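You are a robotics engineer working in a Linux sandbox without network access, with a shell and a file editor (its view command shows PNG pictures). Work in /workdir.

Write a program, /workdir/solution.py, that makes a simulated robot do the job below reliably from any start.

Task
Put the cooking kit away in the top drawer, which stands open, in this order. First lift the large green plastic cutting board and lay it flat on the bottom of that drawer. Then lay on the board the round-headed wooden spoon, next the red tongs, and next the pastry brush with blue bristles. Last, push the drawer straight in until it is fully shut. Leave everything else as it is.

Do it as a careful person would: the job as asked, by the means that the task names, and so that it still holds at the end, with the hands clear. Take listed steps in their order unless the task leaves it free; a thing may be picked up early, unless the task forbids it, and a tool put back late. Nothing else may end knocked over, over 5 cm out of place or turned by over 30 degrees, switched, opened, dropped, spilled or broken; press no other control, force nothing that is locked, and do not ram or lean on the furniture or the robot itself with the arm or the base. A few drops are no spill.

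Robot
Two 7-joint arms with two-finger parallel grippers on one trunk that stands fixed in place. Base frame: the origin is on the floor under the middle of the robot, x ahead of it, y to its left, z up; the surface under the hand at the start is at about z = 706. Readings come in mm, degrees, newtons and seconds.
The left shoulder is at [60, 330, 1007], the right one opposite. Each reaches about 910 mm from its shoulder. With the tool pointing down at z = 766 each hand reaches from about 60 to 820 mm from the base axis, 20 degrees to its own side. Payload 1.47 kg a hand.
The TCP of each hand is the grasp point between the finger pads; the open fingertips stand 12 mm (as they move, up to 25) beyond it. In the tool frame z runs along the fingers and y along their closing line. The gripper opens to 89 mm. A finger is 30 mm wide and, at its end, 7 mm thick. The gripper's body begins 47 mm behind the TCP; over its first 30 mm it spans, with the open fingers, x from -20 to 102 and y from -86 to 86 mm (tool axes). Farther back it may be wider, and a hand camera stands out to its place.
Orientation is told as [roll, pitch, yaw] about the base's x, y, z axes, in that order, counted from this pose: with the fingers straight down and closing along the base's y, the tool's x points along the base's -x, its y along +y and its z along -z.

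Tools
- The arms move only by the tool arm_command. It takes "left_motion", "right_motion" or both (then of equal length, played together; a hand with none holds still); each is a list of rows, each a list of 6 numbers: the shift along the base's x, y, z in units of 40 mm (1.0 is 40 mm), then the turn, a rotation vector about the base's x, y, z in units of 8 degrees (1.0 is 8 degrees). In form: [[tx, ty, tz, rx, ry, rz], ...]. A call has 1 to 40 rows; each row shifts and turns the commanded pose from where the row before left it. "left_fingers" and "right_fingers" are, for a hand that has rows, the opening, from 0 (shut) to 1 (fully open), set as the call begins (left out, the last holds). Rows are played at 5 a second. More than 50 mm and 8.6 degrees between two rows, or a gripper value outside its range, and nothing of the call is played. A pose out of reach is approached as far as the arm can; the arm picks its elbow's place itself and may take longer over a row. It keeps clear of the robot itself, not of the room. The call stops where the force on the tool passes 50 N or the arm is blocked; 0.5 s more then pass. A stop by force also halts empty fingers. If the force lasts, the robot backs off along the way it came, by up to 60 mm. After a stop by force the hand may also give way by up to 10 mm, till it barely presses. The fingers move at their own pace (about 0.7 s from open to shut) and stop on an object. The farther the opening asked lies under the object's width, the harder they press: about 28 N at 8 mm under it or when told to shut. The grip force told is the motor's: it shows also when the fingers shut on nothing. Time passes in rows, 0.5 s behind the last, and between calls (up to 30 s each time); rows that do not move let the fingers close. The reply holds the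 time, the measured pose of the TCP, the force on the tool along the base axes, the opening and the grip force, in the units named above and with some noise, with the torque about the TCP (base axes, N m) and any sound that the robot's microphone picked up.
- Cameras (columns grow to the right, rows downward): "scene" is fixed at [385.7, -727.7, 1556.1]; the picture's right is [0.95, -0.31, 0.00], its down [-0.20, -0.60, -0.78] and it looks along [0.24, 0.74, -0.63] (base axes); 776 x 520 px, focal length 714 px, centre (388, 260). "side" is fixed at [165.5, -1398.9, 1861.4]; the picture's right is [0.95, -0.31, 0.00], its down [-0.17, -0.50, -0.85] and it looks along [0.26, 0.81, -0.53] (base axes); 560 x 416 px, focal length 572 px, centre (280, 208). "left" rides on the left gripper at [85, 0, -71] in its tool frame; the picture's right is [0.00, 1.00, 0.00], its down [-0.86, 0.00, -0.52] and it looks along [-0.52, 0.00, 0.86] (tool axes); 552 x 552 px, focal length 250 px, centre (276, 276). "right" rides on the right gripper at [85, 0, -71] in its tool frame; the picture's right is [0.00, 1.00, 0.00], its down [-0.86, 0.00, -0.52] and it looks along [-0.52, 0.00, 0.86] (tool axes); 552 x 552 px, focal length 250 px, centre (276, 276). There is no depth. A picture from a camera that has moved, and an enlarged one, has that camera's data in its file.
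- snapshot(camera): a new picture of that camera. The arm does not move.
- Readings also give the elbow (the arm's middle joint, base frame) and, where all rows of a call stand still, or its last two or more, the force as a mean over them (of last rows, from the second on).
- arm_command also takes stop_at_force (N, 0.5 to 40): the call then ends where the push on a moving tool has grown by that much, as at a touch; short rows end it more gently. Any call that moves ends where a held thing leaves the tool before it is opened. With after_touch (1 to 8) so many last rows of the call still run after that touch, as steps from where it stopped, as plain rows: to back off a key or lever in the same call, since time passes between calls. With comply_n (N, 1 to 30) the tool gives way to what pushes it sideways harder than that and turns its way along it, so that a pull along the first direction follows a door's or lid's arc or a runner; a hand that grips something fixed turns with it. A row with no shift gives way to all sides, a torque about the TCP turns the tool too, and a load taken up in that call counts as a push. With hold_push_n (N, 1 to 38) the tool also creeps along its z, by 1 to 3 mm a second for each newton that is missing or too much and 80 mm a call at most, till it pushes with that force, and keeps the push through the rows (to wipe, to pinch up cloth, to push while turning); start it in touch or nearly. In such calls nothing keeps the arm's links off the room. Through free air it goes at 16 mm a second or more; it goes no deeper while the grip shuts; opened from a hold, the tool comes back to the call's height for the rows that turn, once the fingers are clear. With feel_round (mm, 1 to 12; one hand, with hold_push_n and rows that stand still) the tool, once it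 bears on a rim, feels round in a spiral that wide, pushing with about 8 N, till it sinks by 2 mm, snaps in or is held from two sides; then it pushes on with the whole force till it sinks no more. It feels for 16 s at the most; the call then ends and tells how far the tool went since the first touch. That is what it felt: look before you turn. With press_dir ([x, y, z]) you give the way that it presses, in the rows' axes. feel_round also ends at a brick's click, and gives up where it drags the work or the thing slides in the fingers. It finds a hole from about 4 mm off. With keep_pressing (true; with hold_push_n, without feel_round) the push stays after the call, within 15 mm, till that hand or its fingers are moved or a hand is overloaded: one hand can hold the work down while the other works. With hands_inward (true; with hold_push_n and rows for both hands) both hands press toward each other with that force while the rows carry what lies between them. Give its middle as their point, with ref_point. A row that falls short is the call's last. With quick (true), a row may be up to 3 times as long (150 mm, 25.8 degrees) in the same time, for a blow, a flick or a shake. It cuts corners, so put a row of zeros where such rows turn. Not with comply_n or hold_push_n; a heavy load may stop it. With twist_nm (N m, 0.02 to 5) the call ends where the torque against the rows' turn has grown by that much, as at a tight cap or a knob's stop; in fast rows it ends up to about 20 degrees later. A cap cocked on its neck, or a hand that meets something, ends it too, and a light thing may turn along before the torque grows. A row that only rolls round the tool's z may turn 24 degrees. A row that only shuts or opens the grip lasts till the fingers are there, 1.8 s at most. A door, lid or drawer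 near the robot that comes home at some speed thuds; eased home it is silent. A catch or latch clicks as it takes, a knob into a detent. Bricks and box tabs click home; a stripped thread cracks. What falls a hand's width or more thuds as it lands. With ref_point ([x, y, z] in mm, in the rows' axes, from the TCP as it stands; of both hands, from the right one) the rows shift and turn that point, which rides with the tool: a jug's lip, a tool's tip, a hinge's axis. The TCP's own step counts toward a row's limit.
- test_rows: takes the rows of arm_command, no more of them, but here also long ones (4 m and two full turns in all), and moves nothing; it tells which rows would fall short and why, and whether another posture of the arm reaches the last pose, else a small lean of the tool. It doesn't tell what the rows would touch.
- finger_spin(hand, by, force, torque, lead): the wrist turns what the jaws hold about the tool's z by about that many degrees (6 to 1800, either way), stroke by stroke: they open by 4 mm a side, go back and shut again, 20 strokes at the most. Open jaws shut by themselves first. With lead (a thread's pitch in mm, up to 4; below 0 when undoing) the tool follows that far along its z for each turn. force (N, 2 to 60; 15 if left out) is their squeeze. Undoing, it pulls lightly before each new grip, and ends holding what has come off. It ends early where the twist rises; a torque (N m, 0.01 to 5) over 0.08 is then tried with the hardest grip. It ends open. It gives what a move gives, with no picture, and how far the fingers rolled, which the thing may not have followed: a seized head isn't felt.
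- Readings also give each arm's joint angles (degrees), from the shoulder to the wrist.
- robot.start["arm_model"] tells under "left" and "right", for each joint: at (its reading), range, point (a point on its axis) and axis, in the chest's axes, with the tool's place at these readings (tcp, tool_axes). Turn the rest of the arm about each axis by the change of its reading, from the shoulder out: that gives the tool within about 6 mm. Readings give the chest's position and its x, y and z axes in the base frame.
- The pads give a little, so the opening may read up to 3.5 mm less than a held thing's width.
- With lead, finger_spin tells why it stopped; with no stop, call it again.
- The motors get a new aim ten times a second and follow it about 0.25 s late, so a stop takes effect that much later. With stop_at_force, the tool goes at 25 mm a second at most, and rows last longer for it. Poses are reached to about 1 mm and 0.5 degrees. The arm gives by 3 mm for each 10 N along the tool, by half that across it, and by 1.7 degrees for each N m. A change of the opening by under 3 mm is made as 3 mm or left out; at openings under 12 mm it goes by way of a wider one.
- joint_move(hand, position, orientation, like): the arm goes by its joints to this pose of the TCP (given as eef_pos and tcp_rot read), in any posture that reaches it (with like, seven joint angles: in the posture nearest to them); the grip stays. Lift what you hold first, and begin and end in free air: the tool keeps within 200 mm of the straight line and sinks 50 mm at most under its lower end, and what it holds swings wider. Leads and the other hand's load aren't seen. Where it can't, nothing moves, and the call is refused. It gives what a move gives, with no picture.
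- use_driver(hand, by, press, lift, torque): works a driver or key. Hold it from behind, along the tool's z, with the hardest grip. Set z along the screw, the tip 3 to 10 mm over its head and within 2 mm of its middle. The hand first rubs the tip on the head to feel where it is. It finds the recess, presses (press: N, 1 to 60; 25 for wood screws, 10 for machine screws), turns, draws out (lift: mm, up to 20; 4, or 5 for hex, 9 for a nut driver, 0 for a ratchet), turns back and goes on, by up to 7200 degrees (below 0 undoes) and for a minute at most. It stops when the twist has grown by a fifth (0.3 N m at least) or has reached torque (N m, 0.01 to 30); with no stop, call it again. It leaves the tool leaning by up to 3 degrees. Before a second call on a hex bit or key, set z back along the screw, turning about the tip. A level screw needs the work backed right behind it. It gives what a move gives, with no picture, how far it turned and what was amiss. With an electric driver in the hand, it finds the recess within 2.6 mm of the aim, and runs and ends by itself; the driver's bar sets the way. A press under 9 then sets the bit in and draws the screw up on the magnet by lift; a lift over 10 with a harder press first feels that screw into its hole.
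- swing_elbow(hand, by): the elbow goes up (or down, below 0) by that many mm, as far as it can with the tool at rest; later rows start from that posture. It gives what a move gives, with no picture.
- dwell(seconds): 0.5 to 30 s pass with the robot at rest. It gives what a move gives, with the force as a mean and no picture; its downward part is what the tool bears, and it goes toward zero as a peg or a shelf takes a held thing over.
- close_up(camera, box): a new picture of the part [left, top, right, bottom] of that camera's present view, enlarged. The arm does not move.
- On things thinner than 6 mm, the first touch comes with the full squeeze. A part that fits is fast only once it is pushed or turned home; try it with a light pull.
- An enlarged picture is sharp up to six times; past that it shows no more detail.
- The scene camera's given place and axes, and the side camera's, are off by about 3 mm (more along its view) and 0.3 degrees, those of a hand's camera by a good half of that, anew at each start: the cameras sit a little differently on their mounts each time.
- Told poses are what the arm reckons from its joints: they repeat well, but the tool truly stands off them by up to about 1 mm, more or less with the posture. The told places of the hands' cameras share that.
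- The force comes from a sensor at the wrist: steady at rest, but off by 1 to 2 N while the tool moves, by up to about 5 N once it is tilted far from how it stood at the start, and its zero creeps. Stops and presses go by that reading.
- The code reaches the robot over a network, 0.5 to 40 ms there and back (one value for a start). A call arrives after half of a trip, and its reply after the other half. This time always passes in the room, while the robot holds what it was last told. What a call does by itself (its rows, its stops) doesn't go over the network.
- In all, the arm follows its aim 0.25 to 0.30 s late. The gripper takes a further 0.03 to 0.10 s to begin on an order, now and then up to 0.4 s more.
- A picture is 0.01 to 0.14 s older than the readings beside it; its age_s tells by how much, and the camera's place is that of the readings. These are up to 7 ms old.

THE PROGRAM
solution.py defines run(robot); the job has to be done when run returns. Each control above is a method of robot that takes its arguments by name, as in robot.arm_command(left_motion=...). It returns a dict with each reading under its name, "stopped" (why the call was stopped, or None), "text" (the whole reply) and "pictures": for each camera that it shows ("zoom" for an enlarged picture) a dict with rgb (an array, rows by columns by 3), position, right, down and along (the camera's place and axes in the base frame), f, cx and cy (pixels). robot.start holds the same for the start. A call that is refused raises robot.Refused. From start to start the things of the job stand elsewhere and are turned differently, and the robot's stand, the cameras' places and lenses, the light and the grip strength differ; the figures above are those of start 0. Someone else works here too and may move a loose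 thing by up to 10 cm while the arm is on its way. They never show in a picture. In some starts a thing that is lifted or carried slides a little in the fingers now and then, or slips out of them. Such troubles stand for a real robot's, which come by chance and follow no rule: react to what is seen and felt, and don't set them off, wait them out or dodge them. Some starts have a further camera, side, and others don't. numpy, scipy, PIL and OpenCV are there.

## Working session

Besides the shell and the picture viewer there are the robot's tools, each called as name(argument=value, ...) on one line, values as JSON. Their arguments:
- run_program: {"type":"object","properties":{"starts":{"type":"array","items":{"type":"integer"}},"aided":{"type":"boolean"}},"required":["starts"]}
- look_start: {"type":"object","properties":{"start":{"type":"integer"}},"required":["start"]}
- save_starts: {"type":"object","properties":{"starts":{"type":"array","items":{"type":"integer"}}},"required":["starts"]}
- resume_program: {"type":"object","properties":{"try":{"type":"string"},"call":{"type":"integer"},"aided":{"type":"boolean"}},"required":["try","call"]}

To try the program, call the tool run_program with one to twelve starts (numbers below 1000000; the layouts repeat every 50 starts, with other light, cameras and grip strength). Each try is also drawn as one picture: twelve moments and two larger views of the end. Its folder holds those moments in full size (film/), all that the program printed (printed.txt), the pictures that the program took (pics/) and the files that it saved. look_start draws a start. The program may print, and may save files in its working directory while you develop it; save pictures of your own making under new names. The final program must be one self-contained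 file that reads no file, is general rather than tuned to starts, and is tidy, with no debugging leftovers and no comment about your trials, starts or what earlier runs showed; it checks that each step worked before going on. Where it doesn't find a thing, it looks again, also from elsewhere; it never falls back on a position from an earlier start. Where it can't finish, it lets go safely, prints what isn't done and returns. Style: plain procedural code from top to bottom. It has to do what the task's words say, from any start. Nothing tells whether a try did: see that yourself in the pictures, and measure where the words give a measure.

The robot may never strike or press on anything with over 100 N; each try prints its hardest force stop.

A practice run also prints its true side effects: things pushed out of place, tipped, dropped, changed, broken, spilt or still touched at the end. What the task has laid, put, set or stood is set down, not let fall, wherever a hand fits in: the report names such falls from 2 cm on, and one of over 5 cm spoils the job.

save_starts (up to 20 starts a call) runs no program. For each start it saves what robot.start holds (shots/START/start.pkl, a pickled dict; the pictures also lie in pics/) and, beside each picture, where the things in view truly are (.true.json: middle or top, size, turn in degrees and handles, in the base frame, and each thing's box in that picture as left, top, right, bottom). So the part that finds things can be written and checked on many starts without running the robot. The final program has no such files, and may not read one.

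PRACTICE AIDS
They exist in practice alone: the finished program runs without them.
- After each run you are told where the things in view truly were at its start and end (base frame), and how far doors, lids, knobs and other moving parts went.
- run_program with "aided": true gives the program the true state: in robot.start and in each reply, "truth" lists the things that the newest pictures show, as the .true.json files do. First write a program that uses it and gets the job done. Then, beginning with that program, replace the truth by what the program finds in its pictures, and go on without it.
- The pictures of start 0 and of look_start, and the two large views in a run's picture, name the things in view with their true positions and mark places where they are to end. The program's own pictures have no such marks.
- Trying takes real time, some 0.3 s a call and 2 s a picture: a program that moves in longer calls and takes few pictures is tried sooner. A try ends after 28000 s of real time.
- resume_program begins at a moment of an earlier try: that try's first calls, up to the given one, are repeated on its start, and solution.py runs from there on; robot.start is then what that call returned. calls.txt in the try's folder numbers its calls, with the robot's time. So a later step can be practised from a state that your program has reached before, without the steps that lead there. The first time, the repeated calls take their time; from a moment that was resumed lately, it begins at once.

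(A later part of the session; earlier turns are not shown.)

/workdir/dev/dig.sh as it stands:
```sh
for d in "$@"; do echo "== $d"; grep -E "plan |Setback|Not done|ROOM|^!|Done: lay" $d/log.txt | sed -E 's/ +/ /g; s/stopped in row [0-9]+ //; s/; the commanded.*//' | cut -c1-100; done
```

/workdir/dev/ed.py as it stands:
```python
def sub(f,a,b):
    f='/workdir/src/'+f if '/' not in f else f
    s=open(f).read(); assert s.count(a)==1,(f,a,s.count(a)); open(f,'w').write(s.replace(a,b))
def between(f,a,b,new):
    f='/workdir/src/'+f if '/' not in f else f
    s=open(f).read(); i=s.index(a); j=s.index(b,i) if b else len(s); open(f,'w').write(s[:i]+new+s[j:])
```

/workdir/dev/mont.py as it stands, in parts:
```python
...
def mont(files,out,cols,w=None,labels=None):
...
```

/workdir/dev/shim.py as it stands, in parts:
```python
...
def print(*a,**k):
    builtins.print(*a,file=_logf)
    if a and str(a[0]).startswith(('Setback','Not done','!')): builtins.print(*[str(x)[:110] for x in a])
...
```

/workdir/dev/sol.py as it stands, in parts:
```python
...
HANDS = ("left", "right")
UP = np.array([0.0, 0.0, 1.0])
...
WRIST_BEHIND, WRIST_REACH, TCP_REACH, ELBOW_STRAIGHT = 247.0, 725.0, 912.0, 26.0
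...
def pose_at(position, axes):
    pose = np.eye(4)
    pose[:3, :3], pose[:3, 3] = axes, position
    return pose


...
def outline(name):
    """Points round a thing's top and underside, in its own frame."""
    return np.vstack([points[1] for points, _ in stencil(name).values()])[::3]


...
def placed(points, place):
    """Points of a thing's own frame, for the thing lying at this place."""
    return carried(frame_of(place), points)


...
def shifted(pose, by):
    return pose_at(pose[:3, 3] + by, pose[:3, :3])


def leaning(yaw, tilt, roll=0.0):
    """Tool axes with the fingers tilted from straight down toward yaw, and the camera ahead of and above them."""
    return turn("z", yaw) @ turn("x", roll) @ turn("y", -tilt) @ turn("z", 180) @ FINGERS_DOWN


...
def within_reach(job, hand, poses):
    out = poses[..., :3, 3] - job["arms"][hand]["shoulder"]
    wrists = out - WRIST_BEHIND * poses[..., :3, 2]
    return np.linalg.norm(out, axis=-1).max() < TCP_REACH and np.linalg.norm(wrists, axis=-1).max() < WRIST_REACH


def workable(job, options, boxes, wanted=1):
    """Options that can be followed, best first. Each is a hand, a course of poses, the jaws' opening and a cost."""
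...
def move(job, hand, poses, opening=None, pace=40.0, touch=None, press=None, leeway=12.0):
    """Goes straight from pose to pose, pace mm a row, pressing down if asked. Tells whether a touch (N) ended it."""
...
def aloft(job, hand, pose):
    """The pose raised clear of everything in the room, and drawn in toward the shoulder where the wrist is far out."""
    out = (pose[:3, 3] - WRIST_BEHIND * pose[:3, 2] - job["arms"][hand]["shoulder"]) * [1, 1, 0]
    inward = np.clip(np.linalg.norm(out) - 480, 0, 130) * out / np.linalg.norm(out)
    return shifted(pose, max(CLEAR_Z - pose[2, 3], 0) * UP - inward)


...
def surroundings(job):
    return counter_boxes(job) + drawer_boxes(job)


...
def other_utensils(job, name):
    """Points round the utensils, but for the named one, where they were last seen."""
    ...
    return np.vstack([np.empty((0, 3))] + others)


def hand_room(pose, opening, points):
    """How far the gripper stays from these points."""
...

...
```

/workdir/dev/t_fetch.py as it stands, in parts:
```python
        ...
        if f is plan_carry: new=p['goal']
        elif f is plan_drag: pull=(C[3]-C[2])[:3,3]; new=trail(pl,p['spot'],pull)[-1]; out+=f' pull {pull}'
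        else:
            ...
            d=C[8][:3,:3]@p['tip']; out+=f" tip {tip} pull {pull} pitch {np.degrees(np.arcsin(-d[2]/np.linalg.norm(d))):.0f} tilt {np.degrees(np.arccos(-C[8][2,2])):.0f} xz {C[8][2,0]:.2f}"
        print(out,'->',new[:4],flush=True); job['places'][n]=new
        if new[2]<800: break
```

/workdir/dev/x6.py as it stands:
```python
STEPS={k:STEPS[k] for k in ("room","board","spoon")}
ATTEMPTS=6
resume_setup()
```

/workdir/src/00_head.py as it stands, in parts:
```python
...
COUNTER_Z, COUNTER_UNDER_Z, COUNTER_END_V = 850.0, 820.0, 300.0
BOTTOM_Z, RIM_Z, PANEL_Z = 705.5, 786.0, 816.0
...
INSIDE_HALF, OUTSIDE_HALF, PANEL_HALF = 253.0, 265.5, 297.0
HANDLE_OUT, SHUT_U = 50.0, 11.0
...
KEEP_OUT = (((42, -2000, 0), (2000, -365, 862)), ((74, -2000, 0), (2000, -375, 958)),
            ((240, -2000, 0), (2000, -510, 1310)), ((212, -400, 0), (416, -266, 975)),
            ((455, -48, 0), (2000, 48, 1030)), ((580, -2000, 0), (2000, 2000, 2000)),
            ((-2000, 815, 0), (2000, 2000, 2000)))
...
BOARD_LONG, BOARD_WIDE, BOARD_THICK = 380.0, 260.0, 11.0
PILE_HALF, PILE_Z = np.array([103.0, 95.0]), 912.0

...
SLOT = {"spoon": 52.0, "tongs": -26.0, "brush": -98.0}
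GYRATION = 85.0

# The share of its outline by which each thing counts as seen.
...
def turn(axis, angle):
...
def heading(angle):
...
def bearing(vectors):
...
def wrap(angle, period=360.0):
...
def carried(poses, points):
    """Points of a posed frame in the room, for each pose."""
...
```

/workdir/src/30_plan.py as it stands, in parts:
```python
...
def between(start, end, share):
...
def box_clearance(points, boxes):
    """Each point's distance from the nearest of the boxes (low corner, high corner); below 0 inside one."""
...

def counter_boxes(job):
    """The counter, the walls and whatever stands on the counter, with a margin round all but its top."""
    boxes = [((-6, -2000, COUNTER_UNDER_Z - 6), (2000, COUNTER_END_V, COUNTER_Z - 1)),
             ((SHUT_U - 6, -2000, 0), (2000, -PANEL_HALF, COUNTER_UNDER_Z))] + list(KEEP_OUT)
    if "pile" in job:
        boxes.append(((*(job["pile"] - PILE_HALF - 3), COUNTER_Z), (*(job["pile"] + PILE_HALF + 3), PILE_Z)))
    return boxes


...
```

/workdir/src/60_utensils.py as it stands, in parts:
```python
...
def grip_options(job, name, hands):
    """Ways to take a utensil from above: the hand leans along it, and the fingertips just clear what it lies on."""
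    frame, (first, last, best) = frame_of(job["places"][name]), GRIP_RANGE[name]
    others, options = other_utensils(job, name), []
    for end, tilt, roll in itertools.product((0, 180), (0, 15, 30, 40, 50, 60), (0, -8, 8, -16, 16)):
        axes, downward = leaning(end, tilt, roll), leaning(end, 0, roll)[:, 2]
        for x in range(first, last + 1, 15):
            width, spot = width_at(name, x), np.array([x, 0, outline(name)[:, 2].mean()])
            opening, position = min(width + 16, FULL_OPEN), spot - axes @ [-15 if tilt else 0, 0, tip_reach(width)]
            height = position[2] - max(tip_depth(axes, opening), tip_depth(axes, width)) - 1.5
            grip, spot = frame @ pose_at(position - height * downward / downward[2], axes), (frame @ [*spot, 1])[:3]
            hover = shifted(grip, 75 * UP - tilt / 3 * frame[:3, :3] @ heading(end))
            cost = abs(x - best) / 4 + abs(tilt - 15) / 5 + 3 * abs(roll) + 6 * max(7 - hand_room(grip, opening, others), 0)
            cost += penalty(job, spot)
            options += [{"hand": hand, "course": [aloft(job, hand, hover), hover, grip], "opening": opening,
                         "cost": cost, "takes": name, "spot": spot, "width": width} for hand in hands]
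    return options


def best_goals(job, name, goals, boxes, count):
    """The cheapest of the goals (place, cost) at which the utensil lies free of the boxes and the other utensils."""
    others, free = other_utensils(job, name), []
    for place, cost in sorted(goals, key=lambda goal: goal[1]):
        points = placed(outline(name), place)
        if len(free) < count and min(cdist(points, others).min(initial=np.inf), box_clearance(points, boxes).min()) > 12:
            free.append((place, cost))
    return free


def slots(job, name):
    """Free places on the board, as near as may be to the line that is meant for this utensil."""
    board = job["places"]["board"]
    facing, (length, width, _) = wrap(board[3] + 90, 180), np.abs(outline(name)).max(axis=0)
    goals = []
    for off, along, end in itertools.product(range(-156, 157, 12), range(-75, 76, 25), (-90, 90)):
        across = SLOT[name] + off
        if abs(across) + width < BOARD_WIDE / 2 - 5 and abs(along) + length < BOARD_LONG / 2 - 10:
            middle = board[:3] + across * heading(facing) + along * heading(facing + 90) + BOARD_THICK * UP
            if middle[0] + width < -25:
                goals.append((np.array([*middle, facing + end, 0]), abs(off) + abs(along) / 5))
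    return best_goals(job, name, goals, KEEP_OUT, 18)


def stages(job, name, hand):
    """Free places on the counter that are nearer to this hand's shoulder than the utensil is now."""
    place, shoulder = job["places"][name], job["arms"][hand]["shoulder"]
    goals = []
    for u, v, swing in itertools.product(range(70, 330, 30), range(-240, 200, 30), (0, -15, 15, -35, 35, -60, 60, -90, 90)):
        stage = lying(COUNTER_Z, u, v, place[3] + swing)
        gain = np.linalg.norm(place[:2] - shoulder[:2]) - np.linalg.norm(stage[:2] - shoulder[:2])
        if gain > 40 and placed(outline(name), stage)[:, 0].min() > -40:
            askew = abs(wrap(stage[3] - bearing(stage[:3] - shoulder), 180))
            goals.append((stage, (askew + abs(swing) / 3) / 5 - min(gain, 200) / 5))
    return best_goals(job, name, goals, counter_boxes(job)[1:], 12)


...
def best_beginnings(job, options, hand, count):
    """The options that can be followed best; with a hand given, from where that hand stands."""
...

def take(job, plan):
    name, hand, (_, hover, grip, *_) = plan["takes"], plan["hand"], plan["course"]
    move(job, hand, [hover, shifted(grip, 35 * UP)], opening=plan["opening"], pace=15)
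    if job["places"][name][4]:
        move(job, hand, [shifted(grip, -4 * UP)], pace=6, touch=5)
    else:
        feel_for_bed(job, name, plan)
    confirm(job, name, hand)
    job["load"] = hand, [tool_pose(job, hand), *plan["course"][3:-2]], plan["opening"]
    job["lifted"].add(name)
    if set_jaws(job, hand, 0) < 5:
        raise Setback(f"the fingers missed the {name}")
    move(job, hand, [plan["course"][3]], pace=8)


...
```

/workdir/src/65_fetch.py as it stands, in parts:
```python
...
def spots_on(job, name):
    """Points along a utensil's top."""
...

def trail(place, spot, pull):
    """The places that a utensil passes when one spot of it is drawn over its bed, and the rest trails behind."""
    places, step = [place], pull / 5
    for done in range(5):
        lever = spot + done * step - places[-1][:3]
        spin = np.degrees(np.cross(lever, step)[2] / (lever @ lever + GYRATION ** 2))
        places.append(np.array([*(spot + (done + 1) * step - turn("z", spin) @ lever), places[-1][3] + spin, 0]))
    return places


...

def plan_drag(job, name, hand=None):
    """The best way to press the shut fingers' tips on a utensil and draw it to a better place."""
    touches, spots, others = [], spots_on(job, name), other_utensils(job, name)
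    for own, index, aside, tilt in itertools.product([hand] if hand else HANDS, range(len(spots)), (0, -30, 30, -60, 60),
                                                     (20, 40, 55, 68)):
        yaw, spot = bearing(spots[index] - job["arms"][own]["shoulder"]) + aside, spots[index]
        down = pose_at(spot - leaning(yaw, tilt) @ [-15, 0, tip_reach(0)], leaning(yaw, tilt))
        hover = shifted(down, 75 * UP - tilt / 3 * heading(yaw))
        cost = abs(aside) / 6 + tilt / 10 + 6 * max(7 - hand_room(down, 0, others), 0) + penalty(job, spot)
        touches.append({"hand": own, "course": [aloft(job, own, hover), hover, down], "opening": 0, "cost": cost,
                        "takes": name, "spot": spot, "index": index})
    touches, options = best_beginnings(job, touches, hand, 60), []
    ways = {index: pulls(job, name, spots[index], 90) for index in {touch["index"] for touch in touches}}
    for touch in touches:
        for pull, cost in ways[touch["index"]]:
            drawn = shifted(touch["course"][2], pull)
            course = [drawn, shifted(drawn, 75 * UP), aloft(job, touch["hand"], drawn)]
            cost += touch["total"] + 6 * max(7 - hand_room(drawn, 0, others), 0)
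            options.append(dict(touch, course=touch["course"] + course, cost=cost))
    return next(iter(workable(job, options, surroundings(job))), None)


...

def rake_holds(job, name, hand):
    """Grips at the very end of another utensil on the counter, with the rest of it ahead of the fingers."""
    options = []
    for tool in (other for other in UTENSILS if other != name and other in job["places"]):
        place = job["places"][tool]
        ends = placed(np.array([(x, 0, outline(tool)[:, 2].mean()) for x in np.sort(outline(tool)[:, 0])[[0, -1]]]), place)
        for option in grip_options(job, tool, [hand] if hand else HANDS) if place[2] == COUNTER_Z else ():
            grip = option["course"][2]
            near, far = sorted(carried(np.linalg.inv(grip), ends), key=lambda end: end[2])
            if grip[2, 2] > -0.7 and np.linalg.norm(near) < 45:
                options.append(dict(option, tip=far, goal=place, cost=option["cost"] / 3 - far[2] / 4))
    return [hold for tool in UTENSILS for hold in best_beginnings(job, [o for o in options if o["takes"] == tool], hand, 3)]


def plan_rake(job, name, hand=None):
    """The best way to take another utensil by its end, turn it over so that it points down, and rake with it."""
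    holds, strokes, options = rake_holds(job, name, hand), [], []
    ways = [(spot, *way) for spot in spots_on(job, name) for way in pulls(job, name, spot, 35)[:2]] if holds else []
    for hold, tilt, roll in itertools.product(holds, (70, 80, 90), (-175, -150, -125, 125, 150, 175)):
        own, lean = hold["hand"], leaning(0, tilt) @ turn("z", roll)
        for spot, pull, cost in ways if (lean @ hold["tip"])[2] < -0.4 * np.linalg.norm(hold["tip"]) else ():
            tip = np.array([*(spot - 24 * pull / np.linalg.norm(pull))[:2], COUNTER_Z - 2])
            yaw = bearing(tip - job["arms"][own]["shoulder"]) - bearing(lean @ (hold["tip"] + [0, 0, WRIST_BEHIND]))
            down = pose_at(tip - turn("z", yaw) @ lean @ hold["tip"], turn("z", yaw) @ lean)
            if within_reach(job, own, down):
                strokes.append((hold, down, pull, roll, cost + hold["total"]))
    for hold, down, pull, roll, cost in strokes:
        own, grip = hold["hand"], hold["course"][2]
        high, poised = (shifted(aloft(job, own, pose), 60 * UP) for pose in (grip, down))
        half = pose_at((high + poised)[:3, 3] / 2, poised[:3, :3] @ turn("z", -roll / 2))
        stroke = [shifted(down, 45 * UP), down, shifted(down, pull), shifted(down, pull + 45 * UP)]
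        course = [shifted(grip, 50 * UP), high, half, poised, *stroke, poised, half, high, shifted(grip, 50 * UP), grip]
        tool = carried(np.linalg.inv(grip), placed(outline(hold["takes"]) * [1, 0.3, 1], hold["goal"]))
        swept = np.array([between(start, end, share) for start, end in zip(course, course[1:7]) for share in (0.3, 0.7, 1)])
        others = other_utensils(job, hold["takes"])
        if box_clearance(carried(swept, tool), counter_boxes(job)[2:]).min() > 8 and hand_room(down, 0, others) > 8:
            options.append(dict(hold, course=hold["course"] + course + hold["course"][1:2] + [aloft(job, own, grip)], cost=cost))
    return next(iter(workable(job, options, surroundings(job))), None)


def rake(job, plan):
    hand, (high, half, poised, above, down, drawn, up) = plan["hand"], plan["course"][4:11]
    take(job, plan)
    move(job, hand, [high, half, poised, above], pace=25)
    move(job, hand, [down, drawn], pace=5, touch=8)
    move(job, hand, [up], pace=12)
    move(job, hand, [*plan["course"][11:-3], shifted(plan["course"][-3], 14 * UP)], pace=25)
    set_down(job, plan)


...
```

```bash
cd /workdir; for d in runs/027_start38 runs/028_start18; do sh dev/dig.sh $d; grep -E "see spoon" $d/log.txt | sed -E 's/.*true \[ *([-0-9.]+) +([-0-9.]+).*/\1,\2/' | uniq | tr '\n' ' '; echo; done;  grep -E "\[[0-9]+\] |see spoon" runs/028_start18/log.txt | sed -E 's/ +/ /g; s/ q \[[^]]*\]//' | cut -c1-90 | sed -n '7,50p'
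```

```text
== runs/027_start38
ROOM err [-0. 0.] 0.0 -439.0
 plan carry spoon 0.5 None
 plan drag spoon 1.3 ('right', 'spoon', 138, 55, '[-60.6 -35. ]', -6)
 plan drag spoon 0.7 ('right', 'spoon', 138, 55, '[-60.6 -35. ]', -4)
 plan carry spoon 1.3 ('right', 'spoon', 40, 41, '[-73. -2.3 716.5 -90.2]', 87)
 plan carry spoon 0.6 ('right', 'spoon', 40, 41, '[-73. -2.3 716.5 -90.2]', 87)
Done: lay the spoon on the board.
355.7,-21.9 300.5,-57.3 -73.6,-0. 
== runs/028_start18
ROOM err [0. 0.] 0.0 -439.0
 plan carry spoon 0.3 None
 plan drag spoon 0.1 None
 plan rake spoon 5.0 ('right', 'tongs', 125, 60, '[-154.5 41.4]', -76)
 plan rake spoon 2.3 ('right', 'tongs', 125, 60, '[-154.5 41.4]', -74)
 plan carry spoon 0.3 None
 plan drag spoon 0.4 None
 plan rake spoon 3.9 ('right', 'tongs', 125, 60, '[ 38.6 -10.4]', -41)
 plan rake spoon 3.5 ('right', 'tongs', 125, 60, '[-160. 0.]', -101)
 plan carry spoon 2.4 ('right', 'spoon', -140, 31, '[-78.8 3.3 716.5 89.2]', 104)
 plan carry spoon 0.8 ('right', 'spoon', -140, 31, '[-78.8 2.1 716.5 89.1]', 106)
Done: lay the spoon on the board.
410.,-27. 300.,14. 254.,27. -81.,0. 
 [9] 101s arm r [ 29.9 -179.3 883. ] t60 y-1 F [ 0.3 -0.1 0.5] w 88.8 0.0 
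 [10] 103s arm r [ 30.1 -179.2 875.7] t60 y-1 F [ 0.3 -0.1 1. ] w 88.8 0.0 stopped in row 
 [11] 104s arm r [ 30.1 -178.5 878.3] t60 y-1 F [0.2 0.2 0.3] w 88.8 0.0 
 [14] 108s arm r [ 29.3 -180. 877.2] t60 y-1 F [ 0. -0.1 0.3] w 7.2 28.7 
 [15] 110s arm r [ 30.3 -178.8 929.7] t60 y-1 F [ 0.3 0.3 -0.6] w 7.2 27.7 
 [16] 118s arm r [ 223.5 -207.9 1004.5] t80 y-3 F [ 0.5 0.3 -0.5] w 7.2 27.9 
 [17] 127s arm r [ 82.9 -170.1 961.2] t82 y-3 F [ 1.5 -0.5 3.6] w 7.7 27.7 
 [18] 128s arm r [ 69.2 -166.5 960.9] t82 y-3 F [ 1.9 -0.3 3.6] w 7.7 28.0 
 [19] 129s arm r [ 66.6 -165.8 1000. ] t78 y-3 F [ 0.6 0.5 -0.7] w 7.2 28.1 
 [20] 138s arm r [ 31.2 -178.5 912.2] t60 y-1 F [ 0.3 0.2 -0.7] w 7.2 27.9 
 [21] 139s arm r [ 31.2 -178.4 893.9] t60 y-1 F [ 0.3 0.2 -0.9] w 7.2 28.2 
 [22] 141s arm r [ 30.3 -179.2 877.4] t61 y-1 F [1.2 0. 0.7] w 7.2 27.6 stopped in row 8 (
 [23] 143s arm r [ 29.9 -179.4 877.5] t60 y-1 F [0.5 0.2 0.4] w 86.7 0.0 
 [24] 144s arm r [ 30.2 -179.5 914.1] t60 y-1 F [0.5 0. 0.4] w 86.7 0.0 
 [25] 145s arm r [ 9.6 -180.7 954.3] t60 y-1 F [ 0.4 -0.2 0.3] w 86.7 0.1 
 [26] 146s arm r [ 9.9 -180.7 954.2] t60 y-1 F [0.3 0. 0.4] w 86.7 0.1 
 see spoon [299.5 16.4 850. 69.8 0. ] 0.7 err [2.1 1.3] -0.2 true [300. 14. 858.] tilt 0 z
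 [29] 151s arm r [ 30.7 -178.8 1060.1] t60 y-1 F [ 0.2 -0.2 0.9] w 86.7 0.0 
 see spoon [304.5 14.3 850. 69.9 0. ] 0.99 err [ 1.8 -4.2] -0.1 true [300. 14. 858.] tilt 
 [31] 159s joi r [ 7.5 -181.4 1060.2] t60 y-2 F [0.4 0.1 0.3] w 86.7 0.0 like [-15 15 45 1
 [32] 160s arm r [ 6.8 -179.3 953.9] t60 y-2 F [0.5 0.1 0.5] w 86.7 0.1 
 see spoon [299.6 15.5 850. 69.7 0. ] 0.73 err [1.3 0.9] -0.3 true [300. 14. 858.] tilt 0 
 [35] 168s arm r [ 31. -181.9 914.3] t60 y-2 F [0.1 0.2 0.6] w 86.7 0.0 
 [36] 170s arm r [ 29.7 -180.7 883.9] t60 y-2 F [0.5 0.1 0.3] w 86.7 0.0 
 [37] 172s arm r [ 29.8 -180.4 876.2] t60 y-2 F [ 0.3 -0.2 1.5] w 86.7 0.0 stopped in row 
 [38] 173s arm r [ 30.4 -181.3 878.3] t60 y-2 F [0.3 0.3 0.3] w 86.7 0.0 
 [41] 176s arm r [ 30. -181.7 877.9] t60 y-2 F [-0.4 0.6 0.1] w 7.2 27.6 
 [42] 178s arm r [ 30.2 -180.7 928.7] t60 y-2 F [ 0.7 -0.1 -0.8] w 6.7 27.9 
 [43] 187s arm r [ 92.3 -135. 1003.4] t80 y4 F [ 0.8 0. -1.3] w 6.7 27.7 
 [44] 195s arm r [ -55.1 -134.1 958.7] t80 y4 F [ 0.6 -0.5 -0.1] w 6.7 27.5 
 [45] 196s arm r [ -64.7 -133.6 958.9] t80 y4 F [-0.1 0. 0. ] w 6.7 27.4 
 [46] 198s arm r [ -67.2 -134.5 1003.7] t80 y4 F [ 0.5 0.2 -1.1] w 6.7 28.5 
 [47] 206s arm r [ 30.3 -180.3 952.3] t60 y-2 F [ 0.7 -0.1 -1. ] w 6.7 28.0 
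 [48] 207s arm r [ 30.4 -180.5 893.7] t61 y-2 F [-0.3 -0.3 0.2] w 6.7 27.8 
 [49] 209s arm r [ 30.2 -180.3 885.3] t61 y-2 F [0. 0.1 0.8] w 6.7 27.8 stopped in row 5 (
 [50] 211s arm r [ 30.6 -181. 886.7] t60 y-2 F [0.4 0.2 0.2] w 87.7 0.1 
 [51] 212s arm r [ 29.9 -180.2 913.5] t60 y-2 F [ 0.6 -0.2 0.4] w 87.7 0.1 
 [52] 213s arm r [ 10.1 -182.4 954.2] t60 y-2 F [0.3 0.2 0.2] w 87.7 0.2 
 [53] 214s arm r [ 10.3 -182.3 954.3] t60 y-2 F [0.3 0.1 0.3] w 87.7 0.1 
 see spoon [254.4 28.8 850. 21.1 0. ] 0.92 err [1.1 1.6] 0.1 true [254. 27. 858.] tilt 0 z
 [56] 219s arm r [ 31. -180.5 1060.3] t60 y-2 F [ 0.3 -0.2 0.2] w 87.7 0.2 
 see spoon [259.4 28.2 850. 20.4 0. ] 0.68 err [ 5.4 -0.8] -0.6 true [254. 27. 858.] tilt 
 [58] 226s joi r [ -3.8 -64.6 1059.8] t31 y34 F [0. 0.2 0.2] w 87.7 0.0 like [ -9 12 29 10
 [59] 229s arm r [120.5 -27. 959.4] t31 y34 F [0.3 0.2 0.4] w 87.7 0.1 
```

View /workdir/runs/028_start18/film.png

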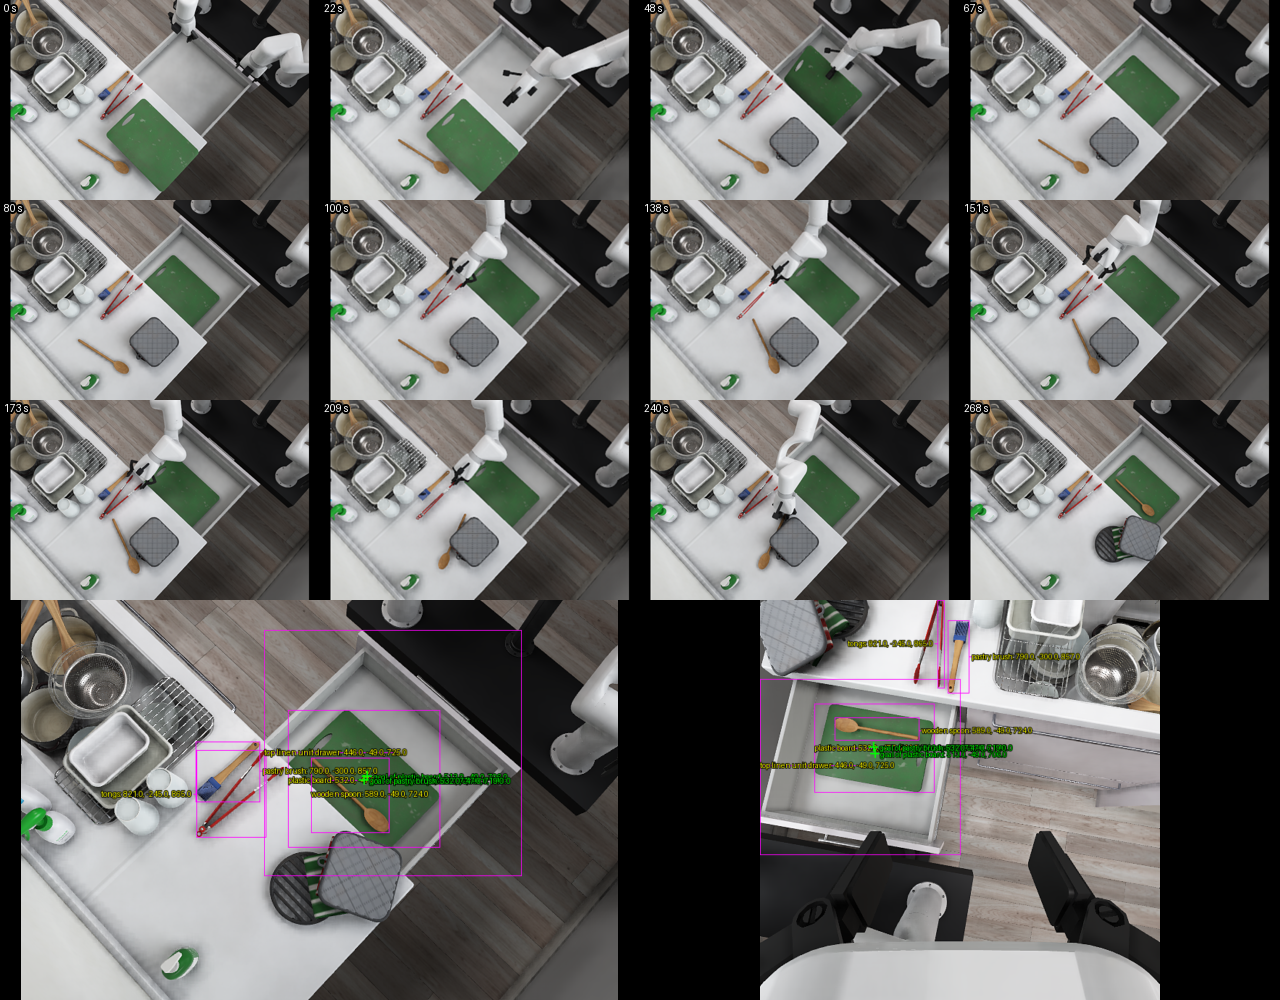

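```bash
cd /workdir/dev; python3 - <<'E'
from ed import *
sub('30_plan.py','''def counter_boxes(job):
    """The counter, the walls and whatever stands on the counter, with a margin round all but its top."""
    boxes = [((-6, -2000, COUNTER_UNDER_Z - 6), (2000, COUNTER_END_V, COUNTER_Z - 1)),
             ((SHUT_U - 6, -2000, 0), (2000, -PANEL_HALF, COUNTER_UNDER_Z))] + list(KEEP_OUT)
    if "pile" in job:
        boxes.append(((*(job["pile"] - PILE_HALF - 3), COUNTER_Z), (*(job["pile"] + PILE_HALF + 3), PILE_Z)))
    return boxes
''','''def pile_boxes(job):
    return [((*(job["pile"] - PILE_HALF - 3), RIM_Z), (*(job["pile"] + PILE_HALF + 3), PILE_Z))] if "pile" in job else []


def counter_boxes(job):
    """The counter, the walls and whatever stands on the counter, with a margin round all but its top."""
    return [((-6, -2000, COUNTER_UNDER_Z - 6), (2000, COUNTER_END_V, COUNTER_Z - 1)),
            ((SHUT_U - 6, -2000, 0), (2000, -PANEL_HALF, COUNTER_UNDER_Z)), *KEEP_OUT, *pile_boxes(job)]
''')
between('60_utensils.py','def best_goals','def slots','''def free_room(job, name, places):
    """How far a utensil at each of these places on one bed lies from what stands higher, and from the other utensils."""
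    points, others = np.array([placed(outline(name), place) for place in places]), other_utensils(job, name)
    boxes = [(low, high) for low, high in surroundings(job) if high[2] > places[0][2]]
    return box_clearance(points, boxes).min(axis=1), np.array([cdist(at, others).min(initial=np.inf) for at in points])


def best_goals(job, name, goals, count):
    """The cheapest of the goals (place, cost) at which the utensil lies free."""
    free = (goal for goal in sorted(goals, key=lambda goal: goal[1]) if np.min(free_room(job, name, goal[:1])) > 12)
    return list(itertools.islice(free, count))


''')
sub('60_utensils.py','best_goals(job, name, goals, KEEP_OUT, 18)','best_goals(job, name, goals, 18)')
sub('60_utensils.py','best_goals(job, name, goals, counter_boxes(job)[1:], 12)','best_goals(job, name, goals, 12)')
sub('60_utensils.py','''    others, options = other_utensils(job, name), []
    for end, tilt''','''    others, options = other_utensils(job, name), []
    if box_clearance(carried(frame, outline(name)), pile_boxes(job)).min() < -4:
        return []
    for end, tilt''')
sub('60_utensils.py','''    """Ways to take a utensil from above: the hand leans along it, and the fingertips just clear what it lies on."""''',
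'''    """Ways to take a utensil from above, with the hand leaning along it; none while it lies under the pile's edge."""''')
between('65_fetch.py','def trail','def plan_drag','''def trail(place, spot, pull, gyration):
    """The places that a utensil passes when one spot of it is drawn over its bed, and the rest trails behind."""
    places, step = [place], pull / 4
    for done in range(4):
        lever = spot + done * step - places[-1][:3]
        spin = np.degrees(np.cross(lever, step)[2] / (lever @ lever + gyration ** 2))
        places.append(np.array([*(spot + (done + 1) * step - turn("z", spin) @ lever), places[-1][3] + spin, 0]))
    return places


def remoteness(job, name, place):
    """How far a utensil lies from the nearer shoulder, and how much across the line to it."""
    points = placed(outline(name), place)
    return min(np.linalg.norm(points - shoulder, axis=1).min() + abs(wrap(place[3] - bearing(place[:3] - shoulder), 180))
               for shoulder in (arm["shoulder"] for arm in job["arms"].values()))


def pulls(job, name, spot, slant):
    """The best pulls (shift, cost) on a spot, at most slant off square to the utensil, whether it swivels or not."""
    start, found = job["places"][name], []
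    for way, length in itertools.product(range(0, 360, 15), (40, 75, 115)):
        places = [place for gyration in (85, 250) for place in trail(start, spot, length * heading(way), gyration)]
        if abs(wrap(way - start[3] - 90, 180)) <= slant and (start[2] < RIM_Z or places[-1][0] > 60):
            room, gap = free_room(job, name, places)
            if room.min() > min(room[0] - 2, 15) and gap.min() > min(gap[0] - 3, 5):
                first, *last = (remoteness(job, name, places[i]) - 3 * min(room[i], 50) - min(gap[i], 30) for i in (0, 4, 9))
                found.append((length * heading(way), (np.mean(last) - first) / 3))
    return sorted((pull for pull in found if pull[1] < -5), key=lambda pull: pull[1])[:6]


''')
sub('00_head.py','GYRATION = 85.0\n','')
s=open('t_fetch.py').read().replace(",pull)[-1]",",pull,130)[-1]"); open('t_fetch.py','w').write(s)
E
cd ..; ./mk dev/x6.py; cd dev; export OMP_NUM_THREADS=1; (python3 t_fetch.py 38:spoon 35:tongs 25:spoon:223:-10:-6 16:spoon 18:spoon:300:14:70 > /tmp/a.txt 2>&1 &  python3 t_fetch.py 18:spoon 22:spoon 18:spoon:254:27:21 > /tmp/b.txt 2>&1; wait); cat /tmp/a.txt /tmp/b.txt | grep -v "no plan_[cd]"
```

```text
1461 solution.py
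38:spoon
   plan_drag right spoon x113 t55 c6 1s pull [-20.  -34.6   0. ] -> [342.2 -57.4 850.  -99.3]
   plan_carry right spoon x55 t43 c130 1s -> [-78.    0.  716.5 -90. ]
35:tongs
   plan_drag right tongs x96 t40 c-87 1s pull [-99.6 -57.5   0. ] -> [160.2 -76.8 850.  180.1]
   plan_carry right tongs x-10 t30 c19 2s -> [-156.     0.   716.5   90. ]
25:spoon:223:-10:-6
   plan_drag left spoon x-88 t68 c-17 1s pull [-99.6 -57.5   0. ] -> [123.4 -49.1 850.    6.1]
   plan_carry left spoon x40 t30 c21 2s -> [-78.    0.  716.5  90. ]
16:spoon
   plan_rake right tongs x125 t60 c-67 4s tip [382.6 -69.5 848. ] pull [-37.5 -65.    0. ] pitch 25 tilt 80 xz -0.56 -> [ 345.6 -156.3  850.    -5.1]
   plan_carry right spoon x-140 t60 c95 3s -> [ 130.  -120.   850.    -5.1]
   plan_carry right spoon x25 t40 c46 2s -> [-78.    0.  716.5  90. ]
18:spoon:300:14:70
   plan_rake right tongs x125 t60 c-51 5s tip [263.9 -27.6 848. ] pull [72.4 19.4  0. ] pitch 24 tilt 80 xz -0.56 -> [367.7  34.8 850.   77.5]
     no plan_rake 1
18:spoon
   plan_rake right tongs x125 t60 c-30 7s tip [435.4 -46.7 848. ] pull [-28.3 -28.3   0. ] pitch 24 tilt 80 xz -0.56 -> [384.2 -54.8 850.   99.1]
     no plan_rake 1
22:spoon
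   plan_rake right tongs x-85 t50 c-32 2s tip [ 383.7 -119.2  848. ] pull [ 38.6 -10.4   0. ] pitch 28 tilt 80 xz -0.56 -> [ 430.3 -101.3  850.   113.8]
   plan_rake right tongs x-85 t50 c-40 2s tip [422.  -26.9 848. ] pull [-53. -53.   0.] pitch 37 tilt 70 xz -0.54 -> [ 389.  -147.6  850.   126.2]
   plan_rake right tongs x-85 t50 c-37 3s tip [345.6 -50.2 848. ] pull [-38.6 -10.4   0. ] pitch 28 tilt 80 xz -0.56 -> [ 362.3 -147.8  850.   134.1]
   plan_drag right spoon x138 t55 c6 0s pull [-115.    0.    0.] -> [ 270.9 -117.6  850.   150.1]
   plan_carry right spoon x70 t41 c54 1s -> [-78.    0.  716.5  90. ]
18:spoon:254:27:21
   plan_drag right spoon x-88 t55 c-16 1s pull [ 19.4 -72.4   0. ] -> [262.6 -25.5 850.   35.9]
   plan_carry right spoon x-35 t60 c66 1s -> [-78.    0.  716.5  90. ]
```

```bash
cd /workdir/dev; python3 - <<'E'
from ed import *
sub('65_fetch.py','''def pulls(job, name, spot, slant):
    """The best pulls (shift, cost) on a spot, at most slant off square to the utensil, whether it swivels or not."""''','''def pulls(job, name, spot, slant, gyrations):
    """The best pulls (shift, cost) on a spot, at most slant off square to the utensil, however readily it swivels."""''')
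sub('65_fetch.py','for gyration in (85, 250)','for gyration in gyrations')
sub('65_fetch.py','3 * min(room[i], 50) - min(gap[i], 30)','min(room[i], 50) - min(gap[i], 25)')
sub('65_fetch.py','min(room[0] - 2, 15)','min(room[0] - 2, 8)')
sub('65_fetch.py','spots[index], 90)','spots[index], 90, (110, 300))')
sub('65_fetch.py','pulls(job, name, spot, 35)','pulls(job, name, spot, 40, (105, 140))')
s=open('t_fetch.py').read().replace("sp,pull,130)[-1]","sp,pull,120)[-1]").replace("pull,130)[-1]","pull,180)[-1]"); open('t_fetch.py','w').write(s)
E
cd ..; ./mk dev/x6.py; cd dev; export OMP_NUM_THREADS=1; (python3 t_fetch.py 38:spoon 35:tongs 25:spoon:223:-10:-6 16:spoon 18:spoon:300:14:70 > /tmp/a.txt 2>&1 &  python3 t_fetch.py 18:spoon 22:spoon 18:spoon:254:27:21 > /tmp/b.txt 2>&1; wait); cat /tmp/a.txt /tmp/b.txt | grep -v "no plan_[cd]"
```

```text
1461 solution.py
38:spoon
   plan_drag right spoon x113 t55 c-3 1s pull [-53. -53.   0.] -> [ 315.   -77.   850.  -102.4]
   plan_carry right spoon x25 t41 c91 1s -> [-78.    0.  716.5 -90. ]
35:tongs
   plan_drag right tongs x126 t40 c-49 1s pull [-99.6 -57.5   0. ] -> [160.6 -75.5 850.  179. ]
   plan_carry right tongs x-10 t30 c19 2s -> [-156.     0.   716.5   90. ]
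25:spoon:223:-10:-6
   plan_drag left spoon x-138 t68 c-25 1s pull [-111.1  -29.8    0. ] -> [112.7 -26.2 850.   -0.3]
   plan_carry left spoon x-35 t15 c33 2s -> [-78.    0.  716.5  90. ]
16:spoon
   plan_rake right tongs x125 t60 c-69 5s tip [337.9 -66.3 848. ] pull [-53. -53.   0.] pitch 25 tilt 80 xz -0.56 -> [ 330.5 -133.   850.     3. ]
   plan_carry right spoon x-140 t60 c62 5s -> [130. -90. 850.   3.]
   plan_carry right spoon x-5 t30 c41 2s -> [-78.    0.  716.5  90. ]
18:spoon:300:14:70
     no plan_rake 2
18:spoon
   plan_rake right tongs x125 t60 c-46 8s tip [ 458.6 -130.8  848. ] pull [-111.1  -29.8    0. ] pitch 24 tilt 80 xz -0.56 -> [350.8 -57.  850.   76.4]
     no plan_rake 1
22:spoon
   plan_rake right tongs x-85 t50 c-43 2s tip [367.4  36.9 848. ] pull [-57.5 -99.6   0. ] pitch 37 tilt 70 xz -0.54 -> [ 375.1 -165.9  850.   133.2]
   plan_drag right spoon x138 t68 c76 0s pull [-72.4  19.4   0. ] -> [ 312.2 -136.6  850.   138.8]
   plan_drag right spoon x138 t55 c-33 1s pull [-111.1  -29.8    0. ] -> [ 219.6 -139.3  850.   152.5]
   plan_carry right spoon x40 t40 c30 2s -> [-78.    0.  716.5  90. ]
18:spoon:254:27:21
   plan_drag right spoon x-88 t55 c-8 1s pull [-37.5 -65.    0. ] -> [213.  -30.1 850.   26.6]
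   plan_drag right spoon x-13 t55 c-32 2s pull [-99.6 -57.5   0. ] -> [113.4 -87.6 850.   26.8]
   plan_carry right spoon x55 t30 c26 2s -> [-78.    0.  716.5  90. ]
```

```bash
cd /workdir/dev; python3 - <<'E'
from ed import *
between('65_fetch.py','def rake_holds','def rake(job','''def rake_holds(job, tool, hand):
    """Grips at the very end of a utensil, with the rest of it ahead of the fingers, and where its tip is then."""
    points, options = outline(tool), []
    ends = placed(np.array([(x, 0, points[:, 2].mean()) for x in (points[:, 0].min(), points[:, 0].max())]), job["places"][tool])
    for option in grip_options(job, tool, [hand] if hand else HANDS):
        grip = option["course"][2]
        near, far = sorted(carried(np.linalg.inv(grip), ends), key=lambda end: end[2])
        if grip[2, 2] > -0.7 and np.linalg.norm(near) < 45:
            options.append(dict(option, tip=far, cost=option["cost"] / 3 - far[2] / 4))
    return best_beginnings(job, options, hand, 3)


def rake_option(job, hold, spot, pull, tilt, roll):
    """A course that rolls the held utensil over so that it points down, rakes with its tip, and takes it to its goal."""
    hand, tool, grip, lean = hold["hand"], hold["takes"], hold["course"][2], leaning(0, tilt) @ turn("z", roll)
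    tip = np.array([*(spot - 24 * pull / np.linalg.norm(pull))[:2], COUNTER_Z - 2])
    yaw = bearing(tip - job["arms"][hand]["shoulder"]) - bearing(lean @ (hold["tip"] + [0, 0, WRIST_BEHIND]))
    down = pose_at(tip - turn("z", yaw) @ lean @ hold["tip"], turn("z", yaw) @ lean)
    if down[2, 3] - tip[2] < 0.4 * np.linalg.norm(hold["tip"]) or not within_reach(job, hand, down):
        return None
    high, poised = (shifted(aloft(job, hand, pose), 60 * UP) for pose in (grip, down))
    half = pose_at((high + poised)[:3, 3] / 2, poised[:3, :3] @ turn("z", -roll / 2))
    back = shifted(grip, (hold["goal"] - job["places"][tool])[:3])
    course = [shifted(grip, 50 * UP), high, half, poised, shifted(down, 45 * UP), down, shifted(down, pull),
              shifted(down, pull + 45 * UP), poised, half, high, shifted(back, 50 * UP), back, shifted(back, 75 * UP),
              aloft(job, hand, back)]
    held = carried(np.linalg.inv(grip), placed(outline(tool) * [1, 0.3, 1], job["places"][tool]))
    swept = np.array([between(start, end, share) for start, end in zip(course, course[1:7]) for share in (0.3, 0.7, 1)])
    room = min(box_clearance(carried(swept, held), [*KEEP_OUT, *pile_boxes(job)]).min(),
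               hand_room(down, 0, other_utensils(job, tool)))
    return dict(hold, course=hold["course"] + course) if room > 8 else None


def plan_rake(job, name, hand=None):
    """The best way to rake a utensil nearer with another one, which is then laid down near the counter's edge."""
    options = []
    for tool, place in job["places"].items():
        if tool == name or place[2] != COUNTER_Z:
            continue
        goals = best_goals(job, tool, [(np.array([u, *place[1:]]), u) for u in np.arange(70, place[0], 20)], 1)
        goal = goals[0][0] if goals else place
        after = dict(job, places={**job["places"], tool: goal})
        strokes = [(spot, *pull) for spot in spots_on(job, name) for pull in pulls(after, name, spot, 40, (105, 140))[:2]]
        for hold, (spot, pull, cost), tilt, roll in itertools.product(rake_holds(job, tool, hand), strokes, (70, 80, 90),
                                                                      (-175, -150, -125, 125, 150, 175)):
            option = rake_option(job, dict(hold, goal=goal, cost=hold["total"] + cost), spot, pull, tilt, roll)
            options += [option] if option else []
    return next(iter(workable(job, options, surroundings(job))), None)


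''')
sub('60_utensils.py','''    if job["places"][name][4]:
        move(job, hand, [shifted(grip, -4 * UP)], pace=6, touch=5)
''','''    if job["places"][name][4] or (plan["spot"][2] > COUNTER_Z and plan["spot"][0] < 10):
        move(job, hand, [shifted(grip, -4 * UP)], pace=6, touch=5)
''')
sub('60_utensils.py','def take(job, plan):\n','def take(job, plan):\n    """Grips a utensil and lifts it; where it leans or overhangs, there is no bed under the fingers to feel for."""\n')
s=open('t_fetch.py').read().replace("        print(out,'->'","        if f is plan_rake: job['places'][m]=p['goal']\n        print(out,'->'"); open('t_fetch.py','w').write(s)
E
cd ..; ./mk dev/x6.py; cd dev; export OMP_NUM_THREADS=1; (python3 t_fetch.py 22:spoon 16:spoon  > /tmp/a.txt 2>&1 &  python3 t_fetch.py 18:spoon 18:spoon:300:14:70 > /tmp/b.txt 2>&1; wait); cat /tmp/a.txt /tmp/b.txt | grep -v "no plan_[cd]"
```

```text
1472 solution.py
22:spoon
   plan_rake right tongs x-85 t50 c-43 3s tip [367.4  36.9 848. ] pull [-57.5 -99.6   0. ] pitch 37 tilt 70 xz -0.54 -> [ 375.1 -165.9  850.   133.2]
   plan_drag right spoon x138 t68 c76 0s pull [-72.4  19.4   0. ] -> [ 312.2 -136.6  850.   138.8]
   plan_drag right spoon x138 t55 c-33 1s pull [-111.1  -29.8    0. ] -> [ 219.6 -139.3  850.   152.5]
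   plan_carry right spoon x40 t40 c30 1s -> [-78.    0.  716.5  90. ]
16:spoon
   plan_rake right tongs x125 t60 c-81 5s tip [263.3 -55.8 848. ] pull [-81.3 -81.3   0. ] pitch 25 tilt 80 xz -0.56 -> [ 300.4 -127.3  850.    11.2]
   plan_carry right spoon x-125 t41 c190 2s -> [-90.   25.  716.5  90. ]
18:spoon
   plan_rake right tongs x125 t60 c-48 9s tip [ 459.4 -137.   848. ] pull [-115.    0.    0.] pitch 24 tilt 80 xz -0.56 -> [348.  -27.5 850.   75.9]
   plan_rake left tongs x125 t60 c-51 5s tip [ 338.3 -161.3  848. ] pull [-75.   0.   0.] pitch 34 tilt 70 xz -0.54 -> [309.7 -42.7 850.   59.3]
   plan_carry right spoon x-140 t52 c156 1s -> [ 130.  -120.   850.    -0.7]
   plan_carry right spoon x40 t30 c34 2s -> [-78.    0.  716.5  90. ]
18:spoon:300:14:70
     no plan_rake 3
```

```bash
cd /workdir; ls runs/028_start18/pics | tail -8 | tr '\n' ' '; ls runs/026_start18/pics | tr '\n' ' ' | sed 's/[0-9a-z_]*.json//g'; python3 - <<'E'
import cv2,sys,glob
sys.path.insert(0,'dev'); from mont import mont
a=sorted(glob.glob('runs/028_start18/pics/*scene.png'))[-1]
b=sorted(glob.glob('runs/026_start18/pics/*left.png'))
print(b)
A=cv2.imread(a)[290:500,290:530]
B=cv2.imread(b[-1] if len(b)<4 else b[3])
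C=cv2.imread(sorted(glob.glob('runs/028_start18/pics/*right.png'))[2])
mont([A,B,C],'v/m.png',3,520)
E
```

```text
126_right.json 126_right.png 127_scene.json 127_scene.png 138_right.json 138_right.png 139_scene.json 139_scene.png  000_left.png  000_right.png  000_scene.png  000_side.png  004_left.png  005_right.png  006_scene.png  007_scene.png  008_side.png  010_left.png  011_scene.png  025_left.png  026_scene.png  027_side.png  043_right.png  044_scene.png ['runs/026_start18/pics/000_left.png', 'runs/026_start18/pics/004_left.png', 'runs/026_start18/pics/010_left.png', 'runs/026_start18/pics/025_left.png']
```

View /workdir/v/m.png

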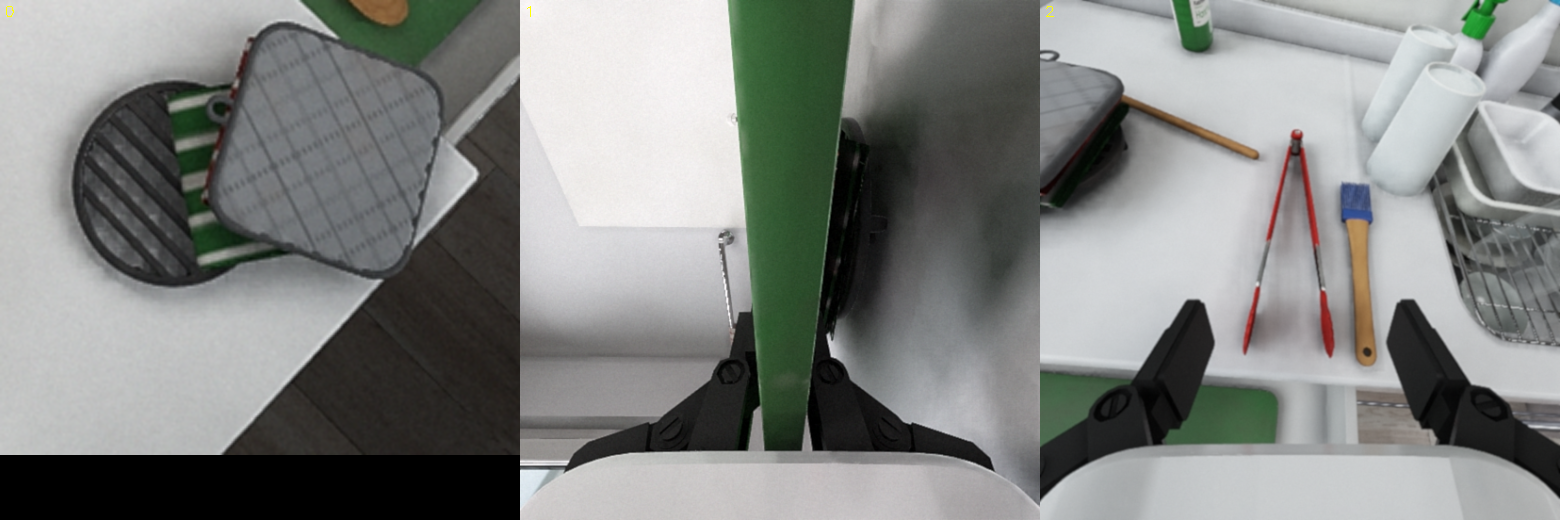

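```bash
cd /workdir/dev; python3 - <<'E'
from ed import *
between('30_plan.py','def pile_boxes','def counter_boxes','''def pile_boxes(job):
    """The cloths, and as two crossed boxes the round trivet that their corners overhang."""
    parts = ((PILE_HALF + 3, CLOTHS_Z), (PILE_HALF * [1, 0.68], RIM_Z), (PILE_HALF * [0.63, 1], RIM_Z))
    return [((*(job["pile"] - half), z), (*(job["pile"] + half), PILE_Z)) for half, z in parts if "pile" in job]


''')
sub('00_head.py','PILE_HALF, PILE_Z = np.array([103.0, 95.0]), 912.0','PILE_HALF, CLOTHS_Z, PILE_Z = np.array([103.0, 95.0]), 870.0, 912.0')
sub('60_utensils.py','''    if box_clearance(carried(frame, outline(name)), pile_boxes(job)).min() < -4:
''','''    if box_clearance(carried(frame, outline(name)) + 30 * UP, pile_boxes(job)).min() < -4:
''')
E
cd ..; ./mk dev/x6.py; cd dev; export OMP_NUM_THREADS=1; (python3 t_fetch.py 22:spoon 16:spoon 38:spoon > /tmp/a.txt 2>&1 &  python3 t_fetch.py 18:spoon 18:spoon:300:14:70 35:tongs > /tmp/b.txt 2>&1; wait); cat /tmp/a.txt /tmp/b.txt | grep -v "no plan_[cd]"
```

```text
1474 solution.py
22:spoon
   plan_rake right tongs x-85 t50 c-59 4s tip [384.7   4.5 848. ] pull [-99.6 -57.5   0. ] pitch 49 tilt 70 xz -0.81 -> [ 327.5 -126.   850.   136. ]
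   plan_drag right spoon x138 t55 c-29 1s pull [-111.1  -29.8    0. ] -> [ 236.8 -128.7  850.   150.1]
   plan_carry right spoon x40 t40 c33 1s -> [-78.    0.  716.5  90. ]
16:spoon
   plan_rake right tongs x125 t60 c-81 5s tip [263.3 -55.8 848. ] pull [-81.3 -81.3   0. ] pitch 25 tilt 80 xz -0.56 -> [ 300.4 -127.3  850.    11.2]
   plan_carry right spoon x-125 t41 c190 2s -> [-90.   25.  716.5  90. ]
38:spoon
   plan_drag right spoon x113 t55 c-3 1s pull [-53. -53.   0.] -> [ 315.   -77.   850.  -102.4]
   plan_carry right spoon x25 t41 c91 1s -> [-78.    0.  716.5 -90. ]
18:spoon
   plan_rake right tongs x125 t60 c-48 9s tip [ 452.9 -106.4  848. ] pull [-111.1  -29.8    0. ] pitch 24 tilt 80 xz -0.56 -> [337.6 -56.6 850.   77.6]
   plan_rake left tongs x125 t60 c-63 5s tip [ 336.5 -160.6  848. ] pull [-111.1  -29.8    0. ] pitch 34 tilt 70 xz -0.54 -> [ 266.  -103.4  850.    55.6]
   plan_carry right spoon x-50 t52 c137 1s -> [-78.  -25.  716.5  90. ]
18:spoon:300:14:70
     no plan_rake 3
35:tongs
   plan_drag right tongs x126 t40 c-48 1s pull [-99.6 -57.5   0. ] -> [160.6 -75.5 850.  179. ]
   plan_carry right tongs x-10 t30 c19 2s -> [-156.     0.   716.5   90. ]
```

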